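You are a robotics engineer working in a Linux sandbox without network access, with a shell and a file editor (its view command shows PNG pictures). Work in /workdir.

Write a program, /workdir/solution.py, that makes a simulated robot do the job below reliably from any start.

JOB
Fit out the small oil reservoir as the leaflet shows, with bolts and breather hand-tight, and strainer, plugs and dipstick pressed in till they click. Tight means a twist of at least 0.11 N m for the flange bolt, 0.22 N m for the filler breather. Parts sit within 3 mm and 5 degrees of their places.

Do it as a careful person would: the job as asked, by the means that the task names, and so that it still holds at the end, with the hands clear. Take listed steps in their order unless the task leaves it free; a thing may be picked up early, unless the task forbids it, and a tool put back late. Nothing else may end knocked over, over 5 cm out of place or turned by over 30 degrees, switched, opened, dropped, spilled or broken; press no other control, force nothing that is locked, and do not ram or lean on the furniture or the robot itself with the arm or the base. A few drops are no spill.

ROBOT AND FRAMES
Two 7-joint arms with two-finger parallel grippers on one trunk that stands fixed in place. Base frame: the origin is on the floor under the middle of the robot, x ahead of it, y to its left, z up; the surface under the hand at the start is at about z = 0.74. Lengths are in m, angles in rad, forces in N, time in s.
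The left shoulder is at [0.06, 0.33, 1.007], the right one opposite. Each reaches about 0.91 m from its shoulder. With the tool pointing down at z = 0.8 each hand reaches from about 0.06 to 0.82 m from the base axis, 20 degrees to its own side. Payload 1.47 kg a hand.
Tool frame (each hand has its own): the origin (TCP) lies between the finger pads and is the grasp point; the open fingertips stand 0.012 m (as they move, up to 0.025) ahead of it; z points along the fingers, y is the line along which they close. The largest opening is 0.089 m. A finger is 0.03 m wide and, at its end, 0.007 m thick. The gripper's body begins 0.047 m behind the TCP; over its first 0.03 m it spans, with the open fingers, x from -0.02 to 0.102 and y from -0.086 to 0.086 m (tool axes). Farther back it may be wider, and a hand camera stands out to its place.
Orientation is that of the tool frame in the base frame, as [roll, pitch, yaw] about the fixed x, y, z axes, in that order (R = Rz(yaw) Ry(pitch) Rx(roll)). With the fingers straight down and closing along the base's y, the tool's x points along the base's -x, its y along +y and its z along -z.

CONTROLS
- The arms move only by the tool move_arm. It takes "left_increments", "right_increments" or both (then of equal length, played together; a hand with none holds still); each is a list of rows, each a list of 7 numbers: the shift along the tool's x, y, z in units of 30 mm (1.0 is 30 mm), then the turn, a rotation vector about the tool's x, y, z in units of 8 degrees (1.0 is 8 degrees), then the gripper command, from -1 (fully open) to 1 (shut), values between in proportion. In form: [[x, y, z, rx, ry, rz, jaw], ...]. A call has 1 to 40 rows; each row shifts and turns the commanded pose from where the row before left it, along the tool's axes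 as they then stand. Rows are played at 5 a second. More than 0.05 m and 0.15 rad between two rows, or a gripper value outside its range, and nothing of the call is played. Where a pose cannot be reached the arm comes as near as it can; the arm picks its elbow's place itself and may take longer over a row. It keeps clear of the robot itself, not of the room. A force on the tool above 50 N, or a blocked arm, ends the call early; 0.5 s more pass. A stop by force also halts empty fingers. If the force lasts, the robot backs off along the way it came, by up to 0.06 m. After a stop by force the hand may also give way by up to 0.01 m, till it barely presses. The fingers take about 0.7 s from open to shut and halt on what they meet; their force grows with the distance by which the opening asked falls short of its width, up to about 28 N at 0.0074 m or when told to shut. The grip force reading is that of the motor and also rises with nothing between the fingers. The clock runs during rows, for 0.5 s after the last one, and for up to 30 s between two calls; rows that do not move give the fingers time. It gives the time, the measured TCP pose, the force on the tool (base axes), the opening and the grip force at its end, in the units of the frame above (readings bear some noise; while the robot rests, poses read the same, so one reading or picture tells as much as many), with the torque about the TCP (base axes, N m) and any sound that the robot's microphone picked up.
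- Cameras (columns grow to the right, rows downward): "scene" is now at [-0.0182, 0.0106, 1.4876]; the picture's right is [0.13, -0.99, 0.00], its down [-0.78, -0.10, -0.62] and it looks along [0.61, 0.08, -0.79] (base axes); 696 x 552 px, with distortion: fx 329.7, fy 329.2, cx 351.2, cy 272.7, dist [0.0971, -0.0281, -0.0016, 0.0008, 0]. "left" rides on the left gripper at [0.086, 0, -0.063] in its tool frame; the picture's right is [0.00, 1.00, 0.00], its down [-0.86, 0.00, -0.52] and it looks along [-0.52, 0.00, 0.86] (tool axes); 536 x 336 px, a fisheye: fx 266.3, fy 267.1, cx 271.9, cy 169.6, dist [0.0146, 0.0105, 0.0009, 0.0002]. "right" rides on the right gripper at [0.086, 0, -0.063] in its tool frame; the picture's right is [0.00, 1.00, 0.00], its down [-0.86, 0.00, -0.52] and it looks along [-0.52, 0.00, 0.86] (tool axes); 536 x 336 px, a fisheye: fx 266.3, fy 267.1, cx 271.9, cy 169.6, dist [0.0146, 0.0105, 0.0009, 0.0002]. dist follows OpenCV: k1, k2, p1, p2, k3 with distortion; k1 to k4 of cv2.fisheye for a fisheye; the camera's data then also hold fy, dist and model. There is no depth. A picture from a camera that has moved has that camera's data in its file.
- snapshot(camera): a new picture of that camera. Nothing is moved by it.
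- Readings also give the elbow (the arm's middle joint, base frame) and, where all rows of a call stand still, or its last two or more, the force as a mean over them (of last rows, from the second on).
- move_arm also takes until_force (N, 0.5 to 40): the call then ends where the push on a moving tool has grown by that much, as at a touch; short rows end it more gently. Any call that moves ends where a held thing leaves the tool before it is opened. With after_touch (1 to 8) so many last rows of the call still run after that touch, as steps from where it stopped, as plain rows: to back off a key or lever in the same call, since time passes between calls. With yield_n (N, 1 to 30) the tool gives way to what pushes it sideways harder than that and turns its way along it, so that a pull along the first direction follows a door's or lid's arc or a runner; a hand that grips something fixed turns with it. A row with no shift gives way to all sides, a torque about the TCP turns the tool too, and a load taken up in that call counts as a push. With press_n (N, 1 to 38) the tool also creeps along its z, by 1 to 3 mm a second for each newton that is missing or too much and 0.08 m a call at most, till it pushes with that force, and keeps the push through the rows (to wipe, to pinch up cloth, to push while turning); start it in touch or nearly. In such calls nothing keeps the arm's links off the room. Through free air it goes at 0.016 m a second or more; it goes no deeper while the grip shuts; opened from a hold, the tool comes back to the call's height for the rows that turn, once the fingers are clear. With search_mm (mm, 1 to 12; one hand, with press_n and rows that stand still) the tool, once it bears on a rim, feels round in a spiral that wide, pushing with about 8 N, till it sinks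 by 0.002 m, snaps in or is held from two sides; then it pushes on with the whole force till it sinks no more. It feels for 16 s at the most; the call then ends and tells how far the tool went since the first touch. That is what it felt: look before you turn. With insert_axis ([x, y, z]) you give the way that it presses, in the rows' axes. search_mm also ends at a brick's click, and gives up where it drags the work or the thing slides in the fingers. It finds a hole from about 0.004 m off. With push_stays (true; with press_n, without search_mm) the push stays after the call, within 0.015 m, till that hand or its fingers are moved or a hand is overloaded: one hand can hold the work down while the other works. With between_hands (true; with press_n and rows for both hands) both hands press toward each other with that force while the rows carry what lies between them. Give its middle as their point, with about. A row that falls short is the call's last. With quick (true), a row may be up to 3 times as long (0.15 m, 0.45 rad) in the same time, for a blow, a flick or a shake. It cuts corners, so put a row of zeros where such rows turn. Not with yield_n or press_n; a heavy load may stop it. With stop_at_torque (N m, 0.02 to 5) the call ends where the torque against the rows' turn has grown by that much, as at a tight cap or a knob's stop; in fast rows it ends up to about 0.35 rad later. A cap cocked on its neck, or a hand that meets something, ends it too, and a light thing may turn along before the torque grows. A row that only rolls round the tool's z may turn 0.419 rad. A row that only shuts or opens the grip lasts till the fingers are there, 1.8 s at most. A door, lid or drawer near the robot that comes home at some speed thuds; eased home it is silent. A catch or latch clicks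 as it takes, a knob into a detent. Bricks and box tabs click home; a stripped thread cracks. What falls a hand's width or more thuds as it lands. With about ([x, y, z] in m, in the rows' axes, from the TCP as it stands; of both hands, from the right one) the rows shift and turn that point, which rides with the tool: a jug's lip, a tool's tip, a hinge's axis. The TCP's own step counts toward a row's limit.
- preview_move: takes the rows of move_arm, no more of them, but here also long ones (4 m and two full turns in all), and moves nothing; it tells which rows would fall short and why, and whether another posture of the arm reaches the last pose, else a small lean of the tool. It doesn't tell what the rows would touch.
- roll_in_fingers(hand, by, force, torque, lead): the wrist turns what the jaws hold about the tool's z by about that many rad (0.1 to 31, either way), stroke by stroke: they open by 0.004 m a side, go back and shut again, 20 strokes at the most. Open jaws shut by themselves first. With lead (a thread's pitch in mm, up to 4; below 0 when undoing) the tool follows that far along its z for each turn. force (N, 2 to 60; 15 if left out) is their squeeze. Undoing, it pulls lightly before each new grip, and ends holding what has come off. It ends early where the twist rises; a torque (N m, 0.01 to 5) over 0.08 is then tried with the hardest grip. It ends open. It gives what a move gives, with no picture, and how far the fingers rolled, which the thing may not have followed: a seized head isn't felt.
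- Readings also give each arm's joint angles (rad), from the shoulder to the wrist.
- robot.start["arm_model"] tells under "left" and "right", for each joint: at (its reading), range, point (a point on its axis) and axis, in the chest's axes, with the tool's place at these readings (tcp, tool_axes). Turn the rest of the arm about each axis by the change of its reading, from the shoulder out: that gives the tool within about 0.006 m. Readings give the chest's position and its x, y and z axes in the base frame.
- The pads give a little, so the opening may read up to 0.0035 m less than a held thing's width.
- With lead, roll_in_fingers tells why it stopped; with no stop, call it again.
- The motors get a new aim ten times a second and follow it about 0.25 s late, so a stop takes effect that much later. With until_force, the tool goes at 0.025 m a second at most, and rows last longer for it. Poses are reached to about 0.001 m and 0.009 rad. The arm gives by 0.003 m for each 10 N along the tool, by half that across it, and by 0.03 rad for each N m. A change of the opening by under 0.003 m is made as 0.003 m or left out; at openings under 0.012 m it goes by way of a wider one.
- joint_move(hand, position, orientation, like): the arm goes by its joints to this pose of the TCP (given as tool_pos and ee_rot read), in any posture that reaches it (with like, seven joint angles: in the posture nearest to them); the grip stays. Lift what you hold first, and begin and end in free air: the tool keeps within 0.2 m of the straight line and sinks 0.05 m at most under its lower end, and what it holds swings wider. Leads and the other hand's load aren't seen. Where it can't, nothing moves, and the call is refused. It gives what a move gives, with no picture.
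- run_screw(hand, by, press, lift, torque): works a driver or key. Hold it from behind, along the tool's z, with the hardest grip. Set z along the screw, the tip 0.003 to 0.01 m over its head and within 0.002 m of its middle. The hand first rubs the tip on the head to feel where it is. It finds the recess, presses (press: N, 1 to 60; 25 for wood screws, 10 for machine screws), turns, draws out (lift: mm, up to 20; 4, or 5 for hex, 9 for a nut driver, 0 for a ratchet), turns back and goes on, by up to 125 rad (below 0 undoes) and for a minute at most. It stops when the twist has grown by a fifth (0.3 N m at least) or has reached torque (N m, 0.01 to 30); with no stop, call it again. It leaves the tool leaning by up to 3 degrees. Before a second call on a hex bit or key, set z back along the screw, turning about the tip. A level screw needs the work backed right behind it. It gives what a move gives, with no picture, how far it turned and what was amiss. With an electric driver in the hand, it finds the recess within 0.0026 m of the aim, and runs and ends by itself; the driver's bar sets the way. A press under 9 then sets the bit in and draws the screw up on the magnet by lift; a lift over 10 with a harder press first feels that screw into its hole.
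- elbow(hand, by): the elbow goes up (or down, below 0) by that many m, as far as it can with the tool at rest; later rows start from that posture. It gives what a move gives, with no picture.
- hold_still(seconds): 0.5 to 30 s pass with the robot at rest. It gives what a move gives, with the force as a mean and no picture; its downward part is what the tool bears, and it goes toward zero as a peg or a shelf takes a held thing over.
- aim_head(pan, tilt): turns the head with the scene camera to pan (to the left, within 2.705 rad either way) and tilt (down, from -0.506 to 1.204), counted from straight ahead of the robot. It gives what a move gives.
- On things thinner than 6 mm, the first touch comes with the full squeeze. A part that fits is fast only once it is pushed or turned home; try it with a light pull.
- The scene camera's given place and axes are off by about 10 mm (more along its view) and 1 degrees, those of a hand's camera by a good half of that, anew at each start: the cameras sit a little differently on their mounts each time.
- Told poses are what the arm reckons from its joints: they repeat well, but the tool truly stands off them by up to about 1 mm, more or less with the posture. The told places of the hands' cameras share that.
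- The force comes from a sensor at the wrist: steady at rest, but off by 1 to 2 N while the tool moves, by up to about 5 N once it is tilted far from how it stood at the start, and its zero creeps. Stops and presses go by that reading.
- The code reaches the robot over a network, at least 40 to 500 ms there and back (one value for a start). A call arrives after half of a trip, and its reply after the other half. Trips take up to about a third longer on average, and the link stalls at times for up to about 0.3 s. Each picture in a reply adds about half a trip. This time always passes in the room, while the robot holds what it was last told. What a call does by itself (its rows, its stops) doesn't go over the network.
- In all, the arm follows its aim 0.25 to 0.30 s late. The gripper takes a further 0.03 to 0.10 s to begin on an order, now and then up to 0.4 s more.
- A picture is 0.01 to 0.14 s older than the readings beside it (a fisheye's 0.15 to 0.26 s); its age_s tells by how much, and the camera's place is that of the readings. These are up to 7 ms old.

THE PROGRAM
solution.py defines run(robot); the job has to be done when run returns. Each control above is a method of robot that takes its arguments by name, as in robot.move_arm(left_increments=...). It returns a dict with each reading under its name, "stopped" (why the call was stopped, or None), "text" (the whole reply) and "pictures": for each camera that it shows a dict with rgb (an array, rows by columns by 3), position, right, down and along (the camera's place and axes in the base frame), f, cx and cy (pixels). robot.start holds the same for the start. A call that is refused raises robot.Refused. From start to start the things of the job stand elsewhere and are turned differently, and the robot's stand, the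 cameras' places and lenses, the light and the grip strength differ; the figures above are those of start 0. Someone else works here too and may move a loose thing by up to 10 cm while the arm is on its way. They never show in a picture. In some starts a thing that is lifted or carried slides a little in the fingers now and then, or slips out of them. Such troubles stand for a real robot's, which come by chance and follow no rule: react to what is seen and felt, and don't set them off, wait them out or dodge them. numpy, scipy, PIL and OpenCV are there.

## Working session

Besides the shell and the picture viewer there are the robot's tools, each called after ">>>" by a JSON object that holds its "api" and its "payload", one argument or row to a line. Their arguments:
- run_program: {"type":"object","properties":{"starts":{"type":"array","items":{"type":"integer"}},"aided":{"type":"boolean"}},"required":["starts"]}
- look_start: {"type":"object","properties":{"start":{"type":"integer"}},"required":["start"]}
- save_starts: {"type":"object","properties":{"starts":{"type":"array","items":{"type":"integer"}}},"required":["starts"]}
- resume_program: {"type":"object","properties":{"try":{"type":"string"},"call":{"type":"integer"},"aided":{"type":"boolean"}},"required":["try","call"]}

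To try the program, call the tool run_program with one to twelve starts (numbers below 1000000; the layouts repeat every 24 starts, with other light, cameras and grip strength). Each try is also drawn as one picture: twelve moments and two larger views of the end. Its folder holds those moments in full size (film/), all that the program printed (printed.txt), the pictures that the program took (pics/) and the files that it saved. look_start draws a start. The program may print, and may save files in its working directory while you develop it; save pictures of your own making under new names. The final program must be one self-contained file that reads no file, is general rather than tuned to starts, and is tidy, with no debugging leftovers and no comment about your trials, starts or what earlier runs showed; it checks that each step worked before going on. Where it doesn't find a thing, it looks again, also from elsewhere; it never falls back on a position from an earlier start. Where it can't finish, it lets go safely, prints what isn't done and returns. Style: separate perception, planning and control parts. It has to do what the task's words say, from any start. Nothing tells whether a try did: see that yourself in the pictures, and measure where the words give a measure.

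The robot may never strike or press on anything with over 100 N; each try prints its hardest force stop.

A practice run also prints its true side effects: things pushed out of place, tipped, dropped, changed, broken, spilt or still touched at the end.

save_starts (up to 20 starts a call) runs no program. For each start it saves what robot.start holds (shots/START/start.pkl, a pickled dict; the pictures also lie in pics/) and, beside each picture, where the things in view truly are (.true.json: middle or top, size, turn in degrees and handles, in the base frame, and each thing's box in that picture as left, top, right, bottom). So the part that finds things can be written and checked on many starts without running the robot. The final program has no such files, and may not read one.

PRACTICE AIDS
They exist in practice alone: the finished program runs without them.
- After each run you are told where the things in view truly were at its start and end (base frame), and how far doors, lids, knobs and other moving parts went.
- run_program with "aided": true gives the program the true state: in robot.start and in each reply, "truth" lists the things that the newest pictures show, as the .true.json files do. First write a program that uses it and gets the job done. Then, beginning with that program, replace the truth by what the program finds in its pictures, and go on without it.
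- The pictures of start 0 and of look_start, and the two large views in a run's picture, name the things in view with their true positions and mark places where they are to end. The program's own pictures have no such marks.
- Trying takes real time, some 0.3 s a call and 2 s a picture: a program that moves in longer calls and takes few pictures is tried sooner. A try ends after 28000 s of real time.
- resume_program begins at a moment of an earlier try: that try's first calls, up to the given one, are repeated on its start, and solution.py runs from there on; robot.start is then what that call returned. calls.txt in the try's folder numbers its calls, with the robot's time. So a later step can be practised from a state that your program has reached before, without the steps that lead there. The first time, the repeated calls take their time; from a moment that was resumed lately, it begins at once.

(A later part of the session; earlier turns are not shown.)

```bash
cd /workdir && ls && ls src dev && wc -l src/*.py && cat src/a_geometry.py src/b_shapes.py
```

```text
alltruth.txt
dev
pics
runs
shots
solution.py
src
src_v1
start0
tmp
dev:
base.py
build.sh
e1.py
e2.py
e3.py
e4.py
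e5.py
e6.py
e7.py
ed.py
j_collect.py
j_hand.py
j_settle.py
lib.py
lint.py
m1.py
m2.py
m3.py
m4.py
m5.py
m6.py
m7.py
met.py
mont.py
rec.py
slides.py
t1.py
t10.py
t11.py
t12.py
t13.py
t14.py
t15.py
t16.py
t17.py
t18.py
t19.py
t2.py
t3.py
t4.py
t5.py
t6.py
t7.py
t8.py
t9.py

src:
a_geometry.py
b_shapes.py
c_perception.py
d_finding.py
e_planning.py
f_grasping.py
g_control.py
h_job.py
   234 src/a_geometry.py
   213 src/b_shapes.py
   228 src/c_perception.py
   286 src/d_finding.py
   183 src/e_planning.py
   366 src/f_grasping.py
   179 src/g_control.py
   389 src/h_job.py
  2078 total
"""Fit out the oil reservoir: strainer, gasket, cover, bolts, screen, breather, plugs, dipstick.

The file has five parts: geometry, the known shapes, perception, planning, control, and then
the job that ties them together. Lengths are in m and angles in rad.
"""
from contextlib import suppress
from copy import copy
from dataclasses import dataclass, field, replace
from functools import cached_property, lru_cache
from itertools import islice

import cv2
import numpy as np
from scipy import ndimage
from scipy.optimize import least_squares, linear_sum_assignment
from scipy.spatial import KDTree
from scipy.spatial.transform import Rotation

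MM = 0.001
DEG = np.pi / 180
UP = np.array([0.0, 0.0, 1.0])


class Trouble(Exception):
    """A step did not go as planned; whoever catches this looks again and retries."""


# ======================================================================================
# Geometry
# ======================================================================================

def unit(v):
    return v / np.maximum(np.linalg.norm(v, axis=-1, keepdims=True), 1e-12)


def wrap(angle, period=2 * np.pi):
    return (angle + period / 2) % period - period / 2


def bearing(v):
    return np.arctan2(v[..., 1], v[..., 0])


def level(angle):
    """The level unit vector with this bearing."""
    return np.stack([np.cos(angle), np.sin(angle), np.zeros_like(angle)], -1)


def turn(rotvec):
    return Rotation.from_rotvec(rotvec).as_matrix()


def rotvec_of(matrix):
    return Rotation.from_matrix(matrix).as_rotvec()


def about_z(angle):
    return turn(np.multiply.outer(angle, UP))


def grid(*axes):
    """All combinations of the given values, one to a row."""
    return np.stack(np.meshgrid(*axes, indexing="ij"), -1).reshape(-1, len(axes))


def span(low, high, step):
    """Evenly spaced values from low to high, at most step apart."""
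    return np.linspace(low, high, int(np.ceil((high - low) / step - 1e-9)) + 1)


@dataclass(frozen=True, eq=False)
class Frame:
    """A rigid placement: where the origin is and how the axes (columns) point."""
    at: np.ndarray
    axes: np.ndarray = field(default_factory=lambda: np.eye(3))

    def out(self, points):
        return points @ self.axes.T + self.at

    def into(self, points):
        return (points - self.at) @ self.axes

    def __matmul__(self, other):
        return Frame(self.out(other.at), self.axes @ other.axes)

    def inverse(self):
        return Frame(-self.at @ self.axes, self.axes.T)

    def moved(self, shift, rotvec=(0, 0, 0)):
        return Frame(self.at + shift, turn(rotvec) @ self.axes)

    @property
    def axis(self):
        return self.axes[:, 2]

    @property
    def tilt(self):
        return np.arccos(np.clip(self.axes[2, 2], -1, 1))

    @property
    def yaw(self):
        return bearing(self.axes[:, 0])


# A tool pose is [x, y, z, heading, lean]. The jaws always close along a level line. The heading
# is the bearing of the camera's side of the hand; with a lean above 0 the fingers point that way.

def tool_axes(poses):
    poses = np.asarray(poses)
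    ahead, lean = level(poses[..., 3]), poses[..., 4, None]
    x = ahead * np.cos(lean) + UP * np.sin(lean)
    z = ahead * np.sin(lean) - UP * np.cos(lean)
    return np.stack([x, np.cross(z, x), z], -1)


def tool_frame(pose):
    return Frame(np.array(pose[:3], float), tool_axes(pose))


def pose_of(frame):
    heading = bearing(frame.axes[:, 1]) + np.pi / 2
    return np.r_[frame.at, wrap(heading), np.arctan2(frame.axis @ level(heading), -frame.axis[2])]


def poses_holding(local, targets, headings, leans):
    """Tool poses that put the points `local` (tool axes) at `targets`."""
    poses = np.zeros((len(headings), 5))
    poses[:, 3], poses[:, 4] = headings, leans
    poses[:, :3] = targets - (tool_axes(poses) @ np.asarray(local)[..., None])[..., 0]
    return poses


def raised(poses, height):
    return poses + np.multiply.outer(height, [0, 0, 1, 0, 0])


class Solid:
    """A convex body between two level outlines; a round one has no upright edges."""

    def __init__(self, bottom, top, round_=False):
        self.bottom, self.top, self.round = bottom, top, round_
        self.corners = np.vstack([bottom, top])
        sides = unit(np.cross(np.roll(bottom, -1, 0) - bottom, top - bottom))
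        self.normals = np.vstack([sides, UP, -UP])
        self.offsets = np.r_[(sides * bottom).sum(1), top[0, 2], -bottom[0, 2]]

    def hides(self, points, eye):
        """Which points this body hides from the eye."""
        closing = unit(eye - points) @ self.normals.T
        with np.errstate(divide="ignore", invalid="ignore"):
            meets = (self.offsets - points @ self.normals.T) / closing
        enters = np.where(closing < 0, meets, 0).max(1).clip(0)
        leaves = np.where(closing >= 0, meets, np.inf).min(1)
        return leaves - enters > 0.5 * MM

    def edges(self):
        """Its edges as (starts, ends) of straight pieces."""
        rims = [(rim, np.roll(rim, -1, 0)) for rim in (self.bottom, self.top)]
        return rims if self.round else rims + [(self.bottom, self.top)]

    def faces(self):
        """The outlines of its faces, with points enough to be drawn through a fisheye."""
        sides = np.stack([self.bottom, np.roll(self.bottom, -1, 0), np.roll(self.top, -1, 0), self.top], 1)
        steps = np.arange(0, 1, 1 if self.round else 1 / 8)[:, None]
        return [(corners[:, :, None] + steps * (np.roll(corners, -1, 1) - corners)[:, :, None]).reshape(len(corners), -1, 3)
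                for corners in (sides, np.array([self.bottom, self.top]))]

    def flanks(self, eye):
        """The two lines at which a round body's side turns away from the eye."""
        low, high = self.bottom.mean(0), self.top.mean(0)
        r_low, r_high = np.linalg.norm(self.bottom[0] - low), np.linalg.norm(self.top[0] - high)
        r_eye = r_low + (r_high - r_low) * (eye[2] - low[2]) / (high[2] - low[2])
        cosine = r_eye / max(np.linalg.norm((eye - low)[:2]), 1e-9)
        if abs(cosine) >= 1:
            return np.zeros((0, 3)), np.zeros((0, 3))
        outward = level(bearing(eye - low) + np.arccos(cosine) * np.array([-1, 1]))
        return low + r_low * outward, high + r_high * outward


def ring(radius, z, x=0, y=0, count=None):
    """A level outline; all arguments in mm."""
    count = count or int(np.clip(radius * 3, 20, 60))
    return (level(np.arange(count) * 2 * np.pi / count) * radius + [x, y, z]) * MM


def drum(radius, z0, z1, x=0, y=0, top_radius=None):
    bottom = ring(radius, z0, x, y)
    return Solid(bottom, ring(top_radius or radius, z1, x, y, len(bottom)), round_=True)


def hexagon(across_flats, z0, z1):
    """A hexagonal prism with two of its flats facing along y."""
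    return Solid(*(ring(across_flats / np.sqrt(3), z, count=6) for z in (z0, z1)))


def block(x0, x1, y0, y1, z0, z1):
    return Solid(*(np.array([[x0, y0, z], [x1, y0, z], [x1, y1, z], [x0, y1, z]]) * MM for z in (z0, z1)))


def sample_lines(starts, ends, step):
    """Points along straight pieces, with each point's direction and the length it stands for."""
    lengths = np.linalg.norm(ends - starts, axis=1)
    counts = np.maximum(1, np.round(lengths / step)).astype(int)
    line = np.repeat(np.arange(len(starts)), counts)
    along = (np.arange(len(line)) - np.repeat(np.cumsum(counts) - counts, counts) + 0.5) / counts[line]
    return (starts[line] + along[:, None] * (ends - starts)[line], unit(ends - starts)[line],
            (lengths / counts)[line])


class Shape:
    """Solids, with further outlines (holes, rings) on their faces. z is the axis, upward as fitted."""

    def __init__(self, solids, marks=(), drawn=None, step=2 * MM):
        self.solids, self.step = solids, step
        self.drawn = solids if drawn is None else drawn
        lines = [edge for solid in self.drawn for edge in solid.edges()]
        lines += [(mark, np.roll(mark, -1, 0)) for mark in marks]
        self.samples = sample_lines(*(np.vstack(ends) for ends in zip(*lines)), step)
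        self.corners = np.vstack([solid.corners for solid in solids])
        self.radius = np.linalg.norm(self.corners, axis=1).max()

    def hides(self, points, eye):
        return np.any([solid.hides(points, eye) for solid in self.solids], 0)

    def outline(self, eye):
        """Points, directions and lengths of the edges that show from the eye (own axes)."""
        samples = self.samples
        flanks = [solid.flanks(eye) for solid in self.drawn if solid.round]
        if flanks:
            extra = sample_lines(*(np.vstack(ends) for ends in zip(*flanks)), self.step)
            samples = [np.concatenate(pair) for pair in zip(samples, extra)]
        shown = ~self.hides(samples[0], eye)
        return [values[shown] for values in samples]



# ======================================================================================
# The known shapes (their measures in mm)
# ======================================================================================

BOLT_HOLES = [(50.8, 46.8), (-50.8, -46.8), (50.8, -46.8), (-50.8, 46.8)]    # crosswise
DOWELS = [(55, 0), (-55, 0)]
BLUE_PORT, RED_PORT, DIPSTICK_PORT = (43.8, -103.8), (-43.8, -103.8), (0, 103.7)
BENCH_BELOW_FLANGE = 136 * MM

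# The reservoir's origin is the middle of its flange's face.
FLANGE = block(-66, 66, -62, 62, -5, 0)
PORTS = [drum(14.2, -5, 7.3, *BLUE_PORT), drum(11.8, -5, 7.3, *RED_PORT), drum(10.5, -5, 10.4, *DIPSTICK_PORT)]
FEET = [solid for x in (-77.5, 77.5) for y in (-148, 148)
        for solid in (block(x - 13, x + 13, y - 13, y + 13, -136, -132), drum(9, -132, -124, x, y))]
TANK = Shape(
    [FLANGE, *PORTS, *FEET, *(drum(3, 0, 13.4, *at) for at in DOWELS), block(-88, 88, -135, 135, -136, -5),
     block(-99, -88, -12, 12, -136, -105), block(-26, 26, 135, 148, -100, -35)],
    drawn=[],
    marks=[FLANGE.top, ring(42, 0), *(ring(5.1, 0, *at) for at in BOLT_HOLES), *(port.top for port in PORTS),
           ring(9.7, 7.3, *BLUE_PORT), ring(7.2, 7.3, *RED_PORT), ring(7.9, 10.4, *DIPSTICK_PORT),
           ring(20.3, -4.9, *BLUE_PORT), ring(17.9, -4.9, *RED_PORT)], step=3 * MM)


@dataclass(frozen=True, eq=False)
class Grip:
    """A stretch of a thing, along its axis, that the pads may close on."""
    middle: np.ndarray
    length: float
    width: float
    spins: tuple = ()       # the thing's turns, from the hand's heading, at which it fits the pads; none if round


def stretch(z0, z1, width, spins=(), x=0):
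    return Grip(np.array([x, 0, (z0 + z1) / 2]) * MM, (z1 - z0) * MM, width * MM, tuple(spins))


@dataclass(frozen=True, eq=False)
class Kind:
    """A sort of loose thing. Its origin is half way up its axis."""
    name: str
    shape: Shape
    tint: tuple                         # how its colour differs from the bench's, see View.tints
    painted: slice = field(default_factory=lambda: slice(None))     # the solids that have this colour
    period: float = 0                   # the turn about its axis after which it looks the same; 0 if round
    tilts: tuple = (0,)                 # of its axis, in the ways that it can rest
    lift: float = 0                     # how high it stands on its own support
    grips: tuple = ()                   # by which it is fitted
    low_grips: tuple = ()               # by which it is handed over when it does not stand upright

    @cached_property
    def half_height(self):
        return self.shape.corners[:, 2].max()

    @cached_property
    def paint(self):
        return np.vstack([solid.corners for solid in self.shape.solids[self.painted]])

    @cached_property
    def anchor(self):
        """The middle of its painted part."""
        return (self.paint.min(0) + self.paint.max(0)) / 2

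    @cached_property
    def radius(self):
        """Of its painted part, round its axis."""
        return np.linalg.norm((self.paint - self.anchor)[:, :2], axis=1).max()

    @cached_property
    def swatches(self):
        """Points at which its colour is sure to show."""
        points = Shape(self.shape.solids[self.painted], step=self.shape.step).samples[0]
        return points + unit(self.anchor - points) * (2.5 * MM + 0.05 * self.radius)


def plate_holes(z):
    return [*(ring(5.5, z, *at) for at in BOLT_HOLES), *(ring(3.6, z, *at) for at in DOWELS)]


def plug(name, tint, shank, collar, knob):
    return Kind(name, Shape([drum(shank, -12, -2.3), drum(collar, -2.3, 0), drum(knob, 0, 12)]), tint,
                tilts=(0, 97.6 * DEG, np.pi), grips=(stretch(0, 12, 2 * knob),), low_grips=(stretch(-12, -2.3, 2 * shank),))


def leaflet_slice(z0, z1):
    """A layer of the leaflet, which leans back on its prop."""
    return Solid(*(block(-210, 210, -96.5 + 0.504 * (z + 132.5), 96.5, z, z + 1).bottom for z in (z0, z1)))


STEEL = (-0.34, 0.09)
FLATS = np.arange(6) * 60 * DEG
STRAINER = Kind(
    "strainer", Shape([drum(21, -40, -22), drum(20.3, -22, 18), drum(21, 18, 23.5), hexagon(22, 23.5, 40)],
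                      [ring(10, -40)], step=3 * MM),
    STEEL, period=60 * DEG, tilts=(0, 90 * DEG, np.pi),
    grips=(stretch(23.5, 40, 22, FLATS),), low_grips=(stretch(-19, 13, 42, FLATS),))
GASKET = Kind(
    "gasket", Shape([block(-66, 66, -62, 62, -1.5, 1.5)], [ring(42, 1.5), *plate_holes(1.5)], step=4 * MM),
    (0.26, 0.03), period=np.pi, lift=14 * MM,
    grips=tuple(stretch(-4, 1.5, 26.8, (-90 * DEG, 90 * DEG), x) for x in (-52.6, 52.6)))
COVER = Kind(
    "cover", Shape([block(-66, 66, -62, 62, -13, -10), drum(16.5, -10, 13)],
                   [ring(12, 13), ring(27, -9), *plate_holes(-10)], step=4 * MM),
    STEEL, slice(1), np.pi, grips=(stretch(-6, 13, 33),))
BOLT = Kind(
    "bolt", Shape([drum(3.3, -11.75, -8, top_radius=5), drum(5, -8, -0.25), drum(10.5, -0.25, 1.75),
                   hexagon(17, 1.75, 11.75)]),
    STEEL, slice(2, 4), 60 * DEG, (0, 101 * DEG, np.pi),
    grips=(stretch(1.75, 11.75, 17, FLATS),), low_grips=(stretch(-9, -0.25, 10, FLATS),))
SCREEN = Kind(
    "screen", Shape([drum(10, -18, 10.5), drum(15.5, 10.5, 18)], [ring(10, 18)]),
    (0.6, -0.41), tilts=(0, 79 * DEG, np.pi), grips=(stretch(10.5, 18, 31),), low_grips=(stretch(-18, 6, 20),))
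BREATHER = Kind(
    "breather", Shape([drum(24, -23, -2.3), hexagon(45.6, -2.3, 13), drum(21, 13, 19), drum(21, 19, 23, top_radius=18)],
                      [ring(14, 23)], step=3 * MM),
    STEEL, slice(1, 4), 60 * DEG, (0, 90 * DEG, np.pi),
    grips=(stretch(-2.3, 13, 45.6, FLATS),), low_grips=(stretch(-23, -6, 48, FLATS),))
BLUE_PLUG = plug("blue plug", (-1.35, 0.26), 9.2, 13.8, 12.2)
RED_PLUG = plug("red plug", (0.95, 1.1), 6.5, 11.3, 9.7)
DIPSTICK = Kind(
    "dipstick", Shape([drum(2.5, -56, 22), drum(7.5, 22, 32), drum(11, 32, 35), drum(10, 35, 50),
                       drum(12, 50, 54.5), drum(12, 54.5, 56, top_radius=10.7)]),
    (0.93, -0.9), slice(2, 6), tilts=(0, 87 * DEG), lift=12 * MM,
    grips=(stretch(44, 55, 24),), low_grips=(stretch(22, 32, 15),))
STAND = Kind("dipstick stand", Shape([drum(29, -50, -40), drum(10.5, -40, 50)], step=3 * MM), STEEL, slice(1))
HOLDER = Kind("holder", Shape([block(-90, 90, -46, 46, -11, 11)],
                              [*(ring(6, 11, x, -22) for x in (-66, -22, 22, 66)), ring(8.3, 11, -44, 24),
                               ring(10.8, 11, 22, 24)], step=5 * MM), (0.085, -0.012), period=2 * np.pi)
REST = Kind("gasket rest", Shape([block(-72, 72, 26, 40, -7, 7), block(-72, 72, -40, -26, -7, 7),
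                                  block(-9, 9, -26, 26, -7, -2)]), HOLDER.tint)
LEAFLET = Kind("leaflet", Shape([block(-210, 210, -95, -50, -132.5, -132), *map(leaflet_slice, *np.add.outer(
    [0, 26.5], np.arange(-132.5, 132, 26.5)))], drawn=[], step=10 * MM, marks=[np.array(
        [[-210, -96.5, -132.5], [210, -96.5, -132.5], [210, 37, 132.5], [-210, 37, 132.5]]) * MM]),
    STEEL, slice(1), 2 * np.pi)


@dataclass(frozen=True, eq=False)
class Seat:
    """Where a part goes, in the reservoir's axes. Heights are those of the part over its home."""
    kind: Kind
    home: np.ndarray
    bears: float            # at this height it first bears, once it has found its way in
    clear: float            # at this height it is clear of everything beneath it
    max_lean: float         # of the hand that brings it
    well: float = 0         # how far the fingers may dip below the flange's face
    keyed: bool = False     # it goes on square with the flange
    on_cover: bool = False
    clicks: bool = False
    tight: float = 0        # the twist (N m) that it has to be screwed to

    @property
    def thread(self):
        """The turn that screws it home."""
        return 2 * np.pi * self.bears / THREAD_LEAD


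def seat(kind, x, y, z, bears, clear, max_lean, well=0, **fastening):
    return Seat(kind, np.array([x, y, z]) * MM, bears * MM, clear * MM, max_lean * DEG, well * MM, **fastening)


THREAD_LEAD = 1.5 * MM
LEAFLET_STEPS = [
    [seat(STRAINER, 0, 0, -44, 4, 98, 12, well=24, clicks=True)],
    [seat(GASKET, 0, 0, 1.5, 4, 14, 6, well=8, keyed=True)],
    [seat(COVER, 0, 0, 16, 0, 11, 25, keyed=True)],
    [seat(BOLT, *hole, 6, 5, 12, 30, on_cover=True, tight=0.11) for hole in BOLT_HOLES],
    [seat(SCREEN, 0, 0, 19, 0, 28, 35, on_cover=True)],
    [seat(BREATHER, 0, 0, 40, 4, 20, 30, on_cover=True, tight=0.22)],
    [seat(BLUE_PLUG, *BLUE_PORT, 10, 9, 9.5, 20, clicks=True), seat(RED_PLUG, *RED_PORT, 10, 9, 9.5, 20, clicks=True)],
    [seat(DIPSTICK, *DIPSTICK_PORT, -22, 1, 89, 45, clicks=True)]]

# The gripper, in its tool frame.
OPENING = 88.7 * MM
CAMERA_AT = np.array([0.086, 0.0, -0.063])
CAMERA_DIP = 31.2 * DEG


def fingertip(gap):
    """How far the fingertips stand ahead of the TCP at this opening."""
    return np.sqrt(0.055 ** 2 - (gap / 2 - 0.0089) ** 2) - 0.02984


@lru_cache(maxsize=None)
def fingers(gap_mm):
    """The fingers and their linkage, as the hand's camera sees them."""
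    inner, tip, outer = gap_mm / 2, fingertip(gap_mm * MM) / MM, 51 + 0.4 * gap_mm
    pieces = [(15, inner, inner + 7.5, tip - 10, tip), (15, inner, inner + 13, tip - 32, tip - 10),
              (17, inner, inner + 24, tip - 48, tip - 32), (19, inner, outer, -110, tip - 48)]
    return Shape([block(-x, x, *sorted((side * y0, side * y1)), z0, z1)
                  for x, y0, y1, z0, z1 in pieces for side in (-1, 1)], step=0.1)


def skin(solids, step):
    """Points all over the faces of these blocks."""
    points = []
    for solid in solids:
        low, high = solid.corners.min(0), solid.corners.max(0)
        cloud = grid(*(span(a, b, step) for a, b in zip(low, high)))
        points.append(cloud[(np.isclose(cloud, low) | np.isclose(cloud, high)).any(1)])
    return np.vstack(points)


HAND_BODY = skin([block(-30, 30, -52, 52, -80, -47), block(-38, 38, -52, 52, -150, -80),
                  block(-58, -38, -17, 17, -120, -78), block(30, 111, -16, 16, -110, -45),
                  block(-50, 50, -50, 50, -300, -150)], 16 * MM)


@lru_cache(maxsize=None)
def hand_cloud(gap_mm):
    pieces = fingers(gap_mm).solids
    return np.vstack([skin(pieces[:4], 7.5 * MM), skin(pieces[4:], 14 * MM), HAND_BODY])
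```

```bash
cd /workdir && cat src/c_perception.py src/d_finding.py
```

```text
# ======================================================================================
# Perception
# ======================================================================================

CHANCE_EDGE = 0.25      # an outline with less support than this speaks against a placement


class View:
    """One picture, with the camera's place and the things that stand in the camera's way."""
    BINS = 8

    def __init__(self, picture, tool=None, gap=OPENING, mount=np.zeros(6), bench_tint=(0, 0)):
        self.rgb, self.lens, self.tool, self.bench_tint = picture["rgb"], picture, tool, bench_tint
        axes = np.c_[picture["right"], picture["down"], picture["along"]]
        self.told = Frame(np.array(picture["position"], float), Rotation.from_matrix(axes).as_matrix())
        self.fingers = [] if tool is None else [(fingers(round(gap / MM)), tool)]
        self.size = np.array(self.rgb.shape[1::-1])
        self.image = cv2.GaussianBlur(np.log(self.rgb.astype(np.float32) + 24), (0, 0), 0.6)
        self.likenesses = {}
        self.tank = None        # where this view alone shows the reservoir
        self.mount(mount)

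    def mount(self, error):
        """Correct the camera's told place by a shift and a turn in its own axes."""
        self.camera = self.told @ Frame(error[:3], turn(error[3:]))
        self.silhouettes = {}

    def project(self, points):
        x, y, z = np.moveaxis(self.camera.into(points), -1, 0)
        k = self.lens["dist"]
        if len(k) == 4:
            off_axis = np.hypot(x, y) + 1e-12
            angle = np.arctan2(off_axis, z)
            scale = angle * np.polyval([*k[::-1], 1], angle ** 2) / off_axis
            u, v = x * scale, y * scale
        else:
            x, y = np.clip([x, y] / np.maximum(z, 1e-3), -1.6, 1.6)
            r2 = x * x + y * y
            scale = 1 + r2 * (k[0] + r2 * (k[1] + r2 * k[4]))
            u = x * scale + 2 * k[2] * x * y + k[3] * (r2 + 2 * x * x)
            v = y * scale + 2 * k[3] * x * y + k[2] * (r2 + 2 * y * y)
        return np.stack([self.lens["f"] * u + self.lens["cx"], self.lens["fy"] * v + self.lens["cy"]], -1)

    def in_picture(self, pixels, border=4):
        centred = np.abs(pixels - (self.size - 1) / 2)
        return (centred < self.size / 2 - border).all(-1) & (centred.sum(-1) < self.size.sum() / 2 - 45)

    def silhouette(self, shape, frame):
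        """The pixels that this thing covers."""
        if (shape, frame) not in self.silhouettes:
            mask = np.zeros(self.size[::-1], np.uint8)
            for faces in (frame.out(faces) for solid in shape.solids for faces in solid.faces()):
                ahead = (self.camera.into(faces)[..., 2] > 0).any(1)
                for face in np.round(self.project(faces[ahead]).clip(-4000, 4000)).astype(np.int32):
                    cv2.fillPoly(mask, [face], 1)
            self.silhouettes[shape, frame] = mask
        return self.silhouettes[shape, frame]

    def shows(self, points, screens=()):
        """The points' pixels, and which are in plain view; `screens` are (shape, frame) pairs."""
        pixels = self.project(points)
        shown = self.in_picture(pixels)
        u, v = np.where(shown[:, None], pixels + 0.5, 0).astype(int).T
        for shape, frame in [*self.fingers, *screens]:
            behind = shown & (self.silhouette(shape, frame)[v, u] > 0)
            if behind.any():
                shown[behind] = ~shape.hides(frame.into(points[behind]), frame.into(self.camera.at))
        return pixels, shown

    def sample(self, image, pixels):
        pixels = pixels.astype(np.float32)
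        return cv2.remap(image, pixels[..., 0], pixels[..., 1], cv2.INTER_LINEAR, borderMode=cv2.BORDER_REPLICATE)

    @cached_property
    def tints(self):
        """Each pixel's colour regardless of brightness: red against blue, and both against green."""
        red, green, blue = np.moveaxis(cv2.GaussianBlur(np.log(self.rgb.astype(np.float32) + 8), (0, 0), 0.7), 2, 0)
        return np.dstack([red - blue, red + blue - 2 * green])

    def likeness(self, tint):
        """How much each pixel differs from the bench in the way of this tint, from 0 to 1."""
        if tint not in self.likenesses:
            axes = np.array([tint, [-tint[1], tint[0]]]) / np.dot(tint, tint)
            along, across = np.moveaxis((self.tints - self.bench_tint) @ axes.T, 2, 0)
            self.likenesses[tint] = np.float32((along / 0.8).clip(0, 1) * (3 - along).clip(0, 1)
                                               * np.exp(-(across / (0.12 + 0.25 * along.clip(0))) ** 2))
        return self.likenesses[tint]

    @cached_property
    def edges(self):
        """For each of BINS directions, how clear an edge across it is at each pixel (0 to 1)."""
        gx, gy = (cv2.Sobel(self.image, -1, *order, scale=1 / 8) for order in ((1, 0), (0, 1)))
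        slopes = [np.sqrt(((np.cos(a) * gx + np.sin(a) * gy) ** 2).mean(2), dtype=np.float32)
                  for a in np.arange(self.BINS) * np.pi / self.BINS]
        clear = [np.maximum(slope - 0.9 * slopes[i - self.BINS // 2] - 0.008, 0) for i, slope in enumerate(slopes)]
        return np.array([cv2.GaussianBlur(c / (c + 0.025), (0, 0), 0.7) for c in clear])


@dataclass
class Trace:
    """A shape's outline as it should show in one view."""
    points: np.ndarray      # base frame
    pixels: np.ndarray
    normals: np.ndarray     # in the picture, across the edge
    lengths: np.ndarray     # pixels of edge that each point stands for
    slopes: np.ndarray      # pixels for each metre of shift, (n, 2, 3)


def trace(view, shape, frame, screens=()):
    points, directions, lengths = shape.outline(frame.into(view.camera.at))
    points, directions = frame.out(points), directions @ frame.axes.T
    pixels, shown = view.shows(points, screens)
    points, directions, lengths, pixels = points[shown], directions[shown], lengths[shown], pixels[shown]
    slopes = (view.project(points[:, None] + 1e-5 * np.eye(3)) - pixels[:, None]).transpose(0, 2, 1) / 1e-5
    along = (slopes @ directions[..., None])[..., 0]
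    return Trace(points, pixels, unit(along[:, ::-1] * [1, -1]), lengths * np.linalg.norm(along, axis=1), slopes)


def edge_support(view, outline, shifts=np.zeros((1, 3))):
    """For each shift of the shape, the pixels of its outline that lie on a clear edge."""
    moved = outline.pixels[..., None] + outline.slopes @ shifts.T
    u, v = (np.clip(moved[:, i] + 0.5, 0, view.size[i] - 1).astype(np.int32) for i in (0, 1))
    bins = np.round(bearing(outline.normals) * view.BINS / np.pi).astype(int) % view.BINS
    return outline.lengths @ view.edges[bins[:, None], v, u]


def share_seen(views, shape, frame, screens=()):
    """How much of the shape's outline the pictures bear out, from 0 to 1."""
    outlines = [trace(view, shape, frame, screens) for view in views]
    return (sum(edge_support(view, outline)[0] for view, outline in zip(views, outlines))
            / max(sum(outline.lengths.sum() for outline in outlines), 20))


def search(views, shape, frames, shifts, screens=()):
    """The best score and placement among these frames, each tried at all these small shifts."""
    scores = np.zeros((len(frames), len(shifts)))
    for i, frame in enumerate(frames):
        for view in views:
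            outline = trace(view, shape, frame, screens)
            scores[i] += edge_support(view, outline, shifts) - CHANCE_EDGE * outline.lengths.sum()
    i, j = np.unravel_index(scores.argmax(), scores.shape)
    return scores[i, j], frames[i].moved(shifts[j])


def edge_offsets(view, outline, reach):
    """How far the picture's edge lies from each outline point, and how much to trust that."""
    steps = np.arange(-reach - 1, reach + 1.01, 0.5)
    across = outline.pixels[:, None] + steps[:, None] * outline.normals[:, None]
    along = (outline.normals[:, ::-1] * [1, -1])[:, None]
    profile = sum(view.sample(view.image, across + k * along) for k in (-1, 0, 1)) / 3
    slope = np.sqrt(((profile[:, 2:] - profile[:, :-2]) ** 2).mean(2))
    before, here, after, steps = slope[:, :-2], slope[:, 1:-1], slope[:, 2:], steps[2:-2]
    merit = np.where((here >= before) & (here >= after), here / (here + 0.05), 0)
    pick = (merit / (1 + 0.5 * (steps / reach) ** 2)).argmax(1)
    before, here, after, merit = (a[np.arange(len(pick)), pick] for a in (before, here, after, merit))
    offsets = steps[pick] + 0.25 * (before - after) / np.minimum(before - 2 * here + after, -1e-6)
    return offsets, np.where(here > 0.015, merit, 0) * np.minimum(outline.lengths, 3)


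def fit(views, shape, frame, freedoms, screens=(), reaches=(3, 2.5, 2, 1.5, 1.5)):
    """Move the shape onto the pictures' edges.

    Each row of `freedoms` is a shift and a turn (base axes) that it is about as likely to be off by.
    """
    total = np.zeros(len(freedoms))
    for reach in reaches:
        rows, offsets, weights = [], [], []
        for view in views:
            outline = trace(view, shape, frame, screens)
            if len(outline.points) > 5:
                pull = (outline.normals[:, None] @ outline.slopes)[:, 0]
                rows.append(np.c_[pull, np.cross(outline.points - frame.at, pull)] @ freedoms.T)
                found = edge_offsets(view, outline, reach)
                offsets.append(found[0])
                weights.append(found[1])
        if not rows:
            break
        rows, offsets, weights = np.vstack(rows), np.concatenate(offsets), np.concatenate(weights)
        step = np.zeros(len(freedoms))
        for _ in range(4):
            trust = 0.3 * weights / (1 + ((offsets - rows @ step) / (0.4 * reach)) ** 2)
            step = np.linalg.solve((rows.T * trust) @ rows + np.eye(len(step)), rows.T @ (trust * offsets) - total)
        total += step
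        frame = frame.moved(*np.split(step @ freedoms, 2))
    return frame


def find_tank(view, bench):
    """The reservoir's rough place in the scene picture: a bright flange round a dark opening."""
    step = 2 * MM
    x, y = np.meshgrid(span(-0.08, 0.08, step), span(-0.13, 0.13, step), indexing="ij")
    pattern = np.where((np.abs(x) < 0.066) & (np.abs(y) < 0.062), 1.0, 0.3) * (np.hypot(x, y) > 0.042)
    xs, ys = span(0.2, 0.95, step), span(-0.5, 0.5, step)
    plane = grid(xs, ys, [bench + BENCH_BELOW_FLANGE]).reshape(len(xs), len(ys), 3)
    blue = view.sample(view.rgb[..., 2].astype(np.float32), view.project(plane))
    match = cv2.matchTemplate(blue, pattern.astype(np.float32), cv2.TM_CCOEFF_NORMED)
    i, j = np.unravel_index(np.argmax(match), match.shape)
    return Frame(plane[i + len(x) // 2, j + x.shape[1] // 2]), match[i, j]


def tank_in_view(view, guess, reach):
    """The reservoir's place as this one view alone shows it, and the share of its edges found."""
    tiles, ray = grid(*[span(-reach, reach, 0.02)] * 2, [0]), unit(guess.at - view.camera.at)
    frames = [guess.moved(tile, UP * yaw * DEG) for tile in tiles for yaw in span(-6, 6, 2)]
    shifts = grid(*[span(-0.011, 0.011, 2 * MM)] * 2, span(-0.016, 0.016, 4 * MM)) @ np.array([[1, 0, 0], [0, 1, 0], ray])
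    frame = search([view], TANK, frames, shifts)[1]
    frame = fit([view], TANK, frame, np.diag([0.01] * 3 + [0.002, 0.002, 0.02]), reaches=(6, 5, 4))
    frame = fit([view], TANK, frame, np.diag([0.01] * 3 + [0.02] * 3))
    return frame, share_seen([view], TANK, frame)


def calibrate(views, guess, height_doubt):
    """The camera's mounting error and the reservoir's place that best explain these views of it."""
    points = TANK.samples[0][::8]
    seen = [view.project(view.tank.out(points)) for view in views]
    doubts = np.array([0.005] * 3 + [0.012] * 3 + [0.05, 0.05, height_doubt, 0.2])
    views = [copy(view) for view in views]

    def misfit(x):
        tank = Frame(guess.at + x[6:9], about_z(x[9]))
        for view in views:
            view.mount(x[:6])
        errors = [(view.project(tank.out(points)) - pixels).ravel() for view, pixels in zip(views, seen)]
        return np.r_[np.concatenate(errors) * 0.4, x / doubts]

    best = least_squares(misfit, np.zeros(10), x_scale=1e-3).x
    return best[:6], Frame(guess.at + best[6:9], about_z(best[9]))


def bench_tint(views, tank):
    """The colour of the bench round the reservoir, as this camera shows it."""
    points = tank.out(grid(span(-0.22, 0.22, 0.01), span(-0.45, 0.45, 0.01), [-BENCH_BELOW_FLANGE]))
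    tints = []
    for view in views:
        pixels, shown = view.shows(points, [(TANK, tank)])
        tints.append(view.sample(view.tints, pixels[None])[0, shown])
    return np.median(np.vstack(tints), 0)


def resting(kind, tilts, step):
    """The frames in which the thing can rest with these tilts, its anchor over the origin."""
    def angles(period):
        return span(0, period, step)[:-1] if period else [0]

    frames = []
    for tilt in tilts:
        for azimuth, spin in grid(angles(2 * np.pi if np.sin(tilt) > 0.01 else 0), angles(kind.period)):
            axes = about_z(azimuth) @ turn([0, tilt, 0]) @ about_z(spin)
            height = -(kind.shape.corners @ axes[2]).min() + (0 if tilt else kind.lift)
            frames.append(Frame(np.r_[-(axes @ kind.anchor)[:2], height], axes))
    return frames


class BenchMap:
    """Views laid together on level planes, to find things on the bench by their colours."""
    CELL, COARSE = 2 * MM, 4

    def __init__(self, views, low, high, outline=None):
        self.views, self.low = views, np.array(low[:2])
        self.size = self.COARSE * np.ceil((np.array(high[:2]) - self.low) / self.CELL / self.COARSE).astype(int)
        self.coarse = [low[k] + self.CELL * (np.arange(0, self.size[k], self.COARSE) + (self.COARSE - 1) / 2) for k in (0, 1)]
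        self.beyond = [np.zeros(view.size[::-1], np.uint8) for view in views]
        if outline is not None:
            rim = sample_lines(outline, np.roll(outline, -1, 0), 0.01)[0]
            for view, mask in zip(views, self.beyond):
                mask += 1 - cv2.fillPoly(mask.copy(), [np.round(view.project(rim).clip(-4000, 4000)).astype(np.int32)], 1)

    def place(self, cells):
        return self.low + self.CELL * np.asarray(cells)

    def fuse(self, images, z, screens):
        """The weighted mean of one image for each view on this plane, and where it is known."""
        points = grid(*self.coarse, [z]).reshape(*(self.size // self.COARSE), 3)
        total = weight = 0
        for view, image, beyond in zip(self.views, images, self.beyond):
            covered = np.max([beyond, *(view.silhouette(*screen) for screen in [*view.fingers, *screens])], 0)
            pixels, rays = view.project(points), view.camera.at - points
            trust = view.in_picture(pixels) * (0.3 * rays[..., 2].clip(0) / (rays ** 2).sum(2)) ** 3
            u, v, trust = cv2.split(cv2.resize(np.dstack([pixels, trust]).astype(np.float32), self.size[::-1]))
            trust = trust * (cv2.remap(cv2.dilate(covered, np.ones((4, 4))), u, v, cv2.INTER_NEAREST, borderValue=1) == 0)
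            total, weight = total + trust * cv2.remap(image, u, v, cv2.INTER_LINEAR), weight + trust
        return total / (weight + 1e-9), (weight > 0.06).astype(np.float32)

    def outline(self, z, screens):
        """The corners of the bench's top."""
        plain = [np.float32(np.abs((view.tints - view.bench_tint - [0.04, 0.015]) / [0.14, 0.06]).max(2) < 1)
                 for view in self.views]
        share, known = self.fuse(plain, z, screens)
        top = cv2.morphologyEx(np.uint8(share * known > 0.6), cv2.MORPH_OPEN, np.ones((9, 9)))
        labels = ndimage.label(top)[0]
        areas = np.bincount(labels.ravel())
        cells = np.argwhere(top & (areas[labels] > 0.25 * areas[1:].max()))
        return np.c_[self.place(cv2.boxPoints(cv2.minAreaRect(cells))), np.full(4, z)]

    def stencil(self, kind, frame):
        """The thing's painted part from above, and a band round it."""
        reach = int(np.linalg.norm(frame.out(kind.paint)[:, :2], axis=1).max() / self.CELL) + 8
        inside = np.zeros((2 * reach + 1,) * 2, np.float32)
        for solid in kind.shape.solids[kind.painted]:
            cells = np.round(frame.out(solid.corners)[:, 1::-1] / self.CELL + reach).astype(np.int32)
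            cv2.fillConvexPoly(inside, cv2.convexHull(cells), 1)
        apart = ndimage.distance_transform_edt(inside == 0)
        return inside, np.float32((apart > 1.5) & (apart < 6))

    def spot(self, kind, z, screens, count):
        """The likeliest frames of the thing on a top at this height."""
        images = [view.likeness(kind.tint) for view in self.views]
        frames, scores, planes = resting(kind, kind.tilts, min(60 * DEG, 9 * MM / kind.radius)), [], {}
        for frame in frames:
            height = round((frame.out(kind.anchor)[2] + frame.out(kind.paint)[:, 2].max()) / 2 / 0.004) * 0.004
            if height not in planes:
                like, known = self.fuse(images, z + height, screens)
                planes[height] = like * known, known
            inside, band = self.stencil(kind, frame)
            means = [cv2.filter2D(planes[height][0], -1, part, borderType=cv2.BORDER_CONSTANT)
                     / np.maximum(cv2.filter2D(planes[height][1], -1, part, borderType=cv2.BORDER_CONSTANT), least * part.sum())
                     for part, least in ((inside, 0.75), (band, 0.3))]
            scores.append(means[0] - means[1])
        best, which = np.max(scores, 0), np.argmax(scores, 0)
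        found = []
        while len(found) < count and best.max() > 0.2:
            cell = np.unravel_index(best.argmax(), best.shape)
            found.append(frames[which[cell]].moved(np.r_[self.place(cell), z]))
            cv2.circle(best, (int(cell[1]), int(cell[0])), int(1.5 * min(kind.radius, 0.06) / self.CELL), 0, -1)
        return found


@dataclass
class Sighting:
    """A thing's place, with how well its colour and its edges bear that out (0 to 1)."""
    frame: Frame
    colour: float
    edges: float

    @property
    def score(self):
        return (self.colour + 2 * self.edges) / 3


def sighting(kind, views, frame, screens):
    colours = []
    for view in views:
        pixels, shown = view.shows(frame.out(kind.swatches), screens)
        colours += [*view.sample(view.likeness(kind.tint), pixels[None])[0, shown]]
    return Sighting(frame, sum(colours) / max(len(colours), 10), share_seen(views, kind.shape, frame, screens))


def best_views(kind, views, frame, screens, count):
    """The views that show the thing largest."""
    sizes = np.array([view.shows(frame.out(kind.swatches), screens)[1].mean() / np.linalg.norm(view.camera.at - frame.at)
                      for view in views])
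    return [views[i] for i in np.argsort(-sizes)[:count] if sizes[i] > 0.3 * sizes.max()]


def refine(kind, views, frame, screens):
    """Fit a resting thing closely. One that stands on an end is kept plumb."""
    lean = 0.06 if np.sin(frame.tilt) > 0.01 else 0
    return fit(views, kind.shape, frame, np.diag([2 * MM, 2 * MM, 1 * MM, lean, lean, 0.06]), screens)


def merit(views, shape, frame, screens):
    return search(views, shape, [frame], np.zeros((1, 3)), screens)[0]


def best_fit(kind, views, frames, reach, lifts, screens):
    """The best fit of the thing from these starting frames, shifted sideways by up to `reach` and up by `lifts`."""
    pixel = min(np.linalg.norm(view.camera.at - frames[0].at) / view.lens["f"] for view in views)
    shifts = grid(*[span(-reach, reach, max(1.6 * pixel, reach / 10))] * 2, lifts)
    tries = sorted((search(views, kind.shape, [frame], shifts, screens) for frame in frames), key=lambda found: -found[0])
    rivals = {round(frame.tilt / (25 * DEG)): frame for _, frame in tries[::-1]}
    fits = [refine(kind, views, frame, screens) for frame in {*rivals.values(), *(frame for _, frame in tries[:3])}]
    return max(fits, key=lambda frame: merit(views, kind.shape, frame, screens))


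def recognise(kind, views, rough, z, screens, lifts=(0,), tilts=None):
    """Find out how a thing rests on a top at height z, or `lifts` over it, near its rough place."""
    if len(kind.tilts) > 1:
        spot = np.r_[rough.out(kind.anchor)[:2], z]
        frames = [frame.moved(spot) for frame in resting(kind, tilts or kind.tilts, 20 * DEG)]
        return sighting(kind, views, best_fit(kind, views, frames, 8 * MM, lifts, screens), screens)
    for reach in (max(kind.radius / 5, 8 * MM), 8 * MM):
        yaws = np.add.outer(span(-reach, reach, 2 * MM) / kind.radius, np.arange(0, kind.period - 0.1, np.pi / 2))
        middle = np.r_[rough.out(kind.anchor)[:2], z + kind.lift + kind.half_height + kind.anchor[2]]
        frames = [Frame(middle, about_z(rough.yaw + yaw)) @ Frame(-kind.anchor) for yaw in yaws.ravel()]
        rough = best_fit(kind, views, frames or [rough], reach, lifts, screens)
    return sighting(kind, views, rough, screens)


def fit_in_hand(kind, view, held, screens):
    """Where the thing is in the tool's axes, starting from where it should be; None if it does not show there."""
    tool, frame = view.tool, view.tool @ held
    frame = search([view], kind.shape, [frame], np.outer(span(-6 * MM, 6 * MM, 0.5 * MM), tool.axes[:, 0]), screens)[1]
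    x, y, z = tool.axes.T
    still = np.zeros(3)
    freedoms = np.array([[*x * 2 * MM, *still], [*y * 0.5 * MM, *still], [*frame.axis * 0.2 * MM, *still],
                         [*still, *y * 0.02], [*still, *frame.axis * 0.06]])
    frame = fit([view], kind.shape, frame, freedoms, screens)
    return tool.inverse() @ frame, sighting(kind, [view], frame, screens)


@dataclass(eq=False)
class Thing:
    kind: Kind
    frame: Frame = None     # where it was last known to be
    known: bool = False     # whether it is still taken to be there
    seat: Seat = None       # on which it has been put
    done: bool = False      # whether it has been made fast there and checked
    turned: float = 0       # how far it has been screwed in
    setbacks: int = 0       # how often a trip with it has failed
    doubts: int = 0         # how often a passing look has missed it


class Scene:
    """What is known of the bench and of the things on it."""
    SEEN, SURE, GONE = 0.40, 0.45, 0.33     # scores of a sighting

    def __init__(self, tank):
        self.tank, self.outline, self.mistakes = tank, None, []
        self.things = [Thing(kind) for kind in (LEAFLET, GASKET, COVER, HOLDER, STAND, DIPSTICK, STRAINER, BREATHER,
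                                                SCREEN, BLUE_PLUG, RED_PLUG, BOLT, BOLT, BOLT, BOLT)]
        self.rest = []

    @property
    def z(self):
        return self.tank.at[2] - BENCH_BELOW_FLANGE

    def all(self, kind):
        return [thing for thing in self.things if thing.kind is kind]

    def solids(self, *leaving_out):
        """The shape and frame of everything whose place is known."""
        return [(TANK, self.tank), *self.rest,
                *((thing.kind.shape, thing.frame) for thing in self.things if thing.known and thing not in leaving_out)]

    def find(self, views, things):
        """Look for these things in these views."""
        if self.outline is None:
            whole = BenchMap(views, self.tank.at - [0.4, 0.7, 0], self.tank.at + [0.4, 0.7, 0])
            self.outline = whole.outline(self.z, self.solids())
        chart = BenchMap(views, self.outline.min(0) - 0.02, self.outline.max(0) + 0.02, self.outline)
        for kind in dict.fromkeys(thing.kind for thing in things):
            wanted, screens = [thing for thing in things if thing.kind is kind], self.solids()
            spots = chart.spot(kind, self.z, screens, len(wanted) + 2)
            if kind is DIPSTICK:
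                spots += [stand.frame for stand in self.all(STAND) if stand.known]
            showing = [best_views(kind, views, spot, screens, 3) for spot in spots]
            seen = [recognise(kind, some, spot, self.z, screens) for spot, some in zip(spots, showing) if some]
            for found in sorted(seen, key=lambda found: -self.credit(kind, found)):
                taken = any(other.known and np.linalg.norm(other.frame.at - found.frame.at) < 1.5 * kind.radius
                            for other in self.all(kind))
                if wanted and not taken and self.credit(kind, found) > self.SEEN:
                    self.record(wanted.pop(), found.frame)

    def credit(self, kind, found):
        """A sighting's score, less something for each time that a close look there found nothing."""
        return found.score - 0.1 * sum(kind is other and np.linalg.norm(at - found.frame.at) < 0.01
                                       for other, at in self.mistakes)

    def record(self, thing, frame):
        thing.frame, thing.known = frame, True
        if thing.kind is GASKET and not self.rest:
            self.rest = [(REST.shape, Frame(np.r_[frame.at[:2], self.z + REST.half_height], frame.axes))]

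    def measure(self, thing, views):
        """Find the thing exactly in close views of it. Tells whether it is there."""
        kind, screens = thing.kind, self.solids(thing)
        below = thing.frame.out(kind.shape.corners)[:, 2].min()
        top = below if below > self.z + 0.04 else self.z
        lifts = span(-kind.lift, 0 if kind.lift else 24 * MM, 3 * MM)
        found = recognise(kind, views, thing.frame, top, screens, lifts)
        if kind.low_grips and (found.score < 0.52 or found.frame.tilt > 10 * DEG):
            propped = recognise(kind, views, thing.frame, top, screens, lifts[:3], tuple(span(20, 160, 20) * DEG))
            found = max(found, propped, key=lambda one: one.score - 0.02 * (one is propped))
        thing.frame, thing.known = found.frame, found.score > self.SURE
        if not thing.known:
            self.mistakes.append((kind, thing.frame.at))
        return thing.known

    def sight_seat(self, view, tank, seat, hiding):
        """The reservoir's frame, corrected by what this view shows round the seat."""
        cover = self.all(COVER)[0]
        if seat.on_cover:
            shape, local, screens = COVER.shape, Frame(cover.seat.home), self.solids(cover)
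        else:
            shape, local, screens = TANK, Frame(np.zeros(3)), self.solids()[1:]
        frame = fit([view], shape, tank @ local, np.diag([1.5 * MM, 1.5 * MM, 0, 0, 0, 0.008]), screens + hiding)
        return frame @ local.inverse()

    def misfit(self, thing, views):
        """How far from home, and how tilted, these views show a part on its seat; infinite if it is not there."""
        kind, screens = thing.kind, self.solids(thing)
        frame = search(views, kind.shape, [thing.frame], np.outer(span(-1 * MM, 12 * MM, 1 * MM), UP), screens)[1]
        frame = fit(views, kind.shape, frame, np.diag([0.5 * MM, 0.5 * MM, 2 * MM, 0.03, 0.03, 0.03]), screens)
        if share_seen(views, kind.shape, frame, screens) < CHANCE_EDGE:
            return np.inf, np.inf
        return np.linalg.norm(frame.at - thing.frame.at), frame.tilt

    def notice_changes(self, views, target):
        """Forget the places of the target's neighbours that are no longer there. Tells whether there were any."""
        gone = []
        for thing in self.things:
            if not thing.known or thing.seat or thing is target or thing.kind is LEAFLET or thing.doubts > 1:
                continue
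            screens, points = self.solids(thing), thing.frame.out(thing.kind.swatches)
            showing = [view for view in views if view.shows(points, screens)[1].mean() > 0.6
                       and np.linalg.norm(view.camera.at - thing.frame.at) < 0.3]
            if showing:
                frame = refine(thing.kind, showing, thing.frame, screens)
                if sighting(thing.kind, showing, frame, screens).score < self.GONE:
                    gone.append(thing)
        for thing in gone:
            thing.known, thing.doubts = False, thing.doubts + 1
        return bool(gone)
```

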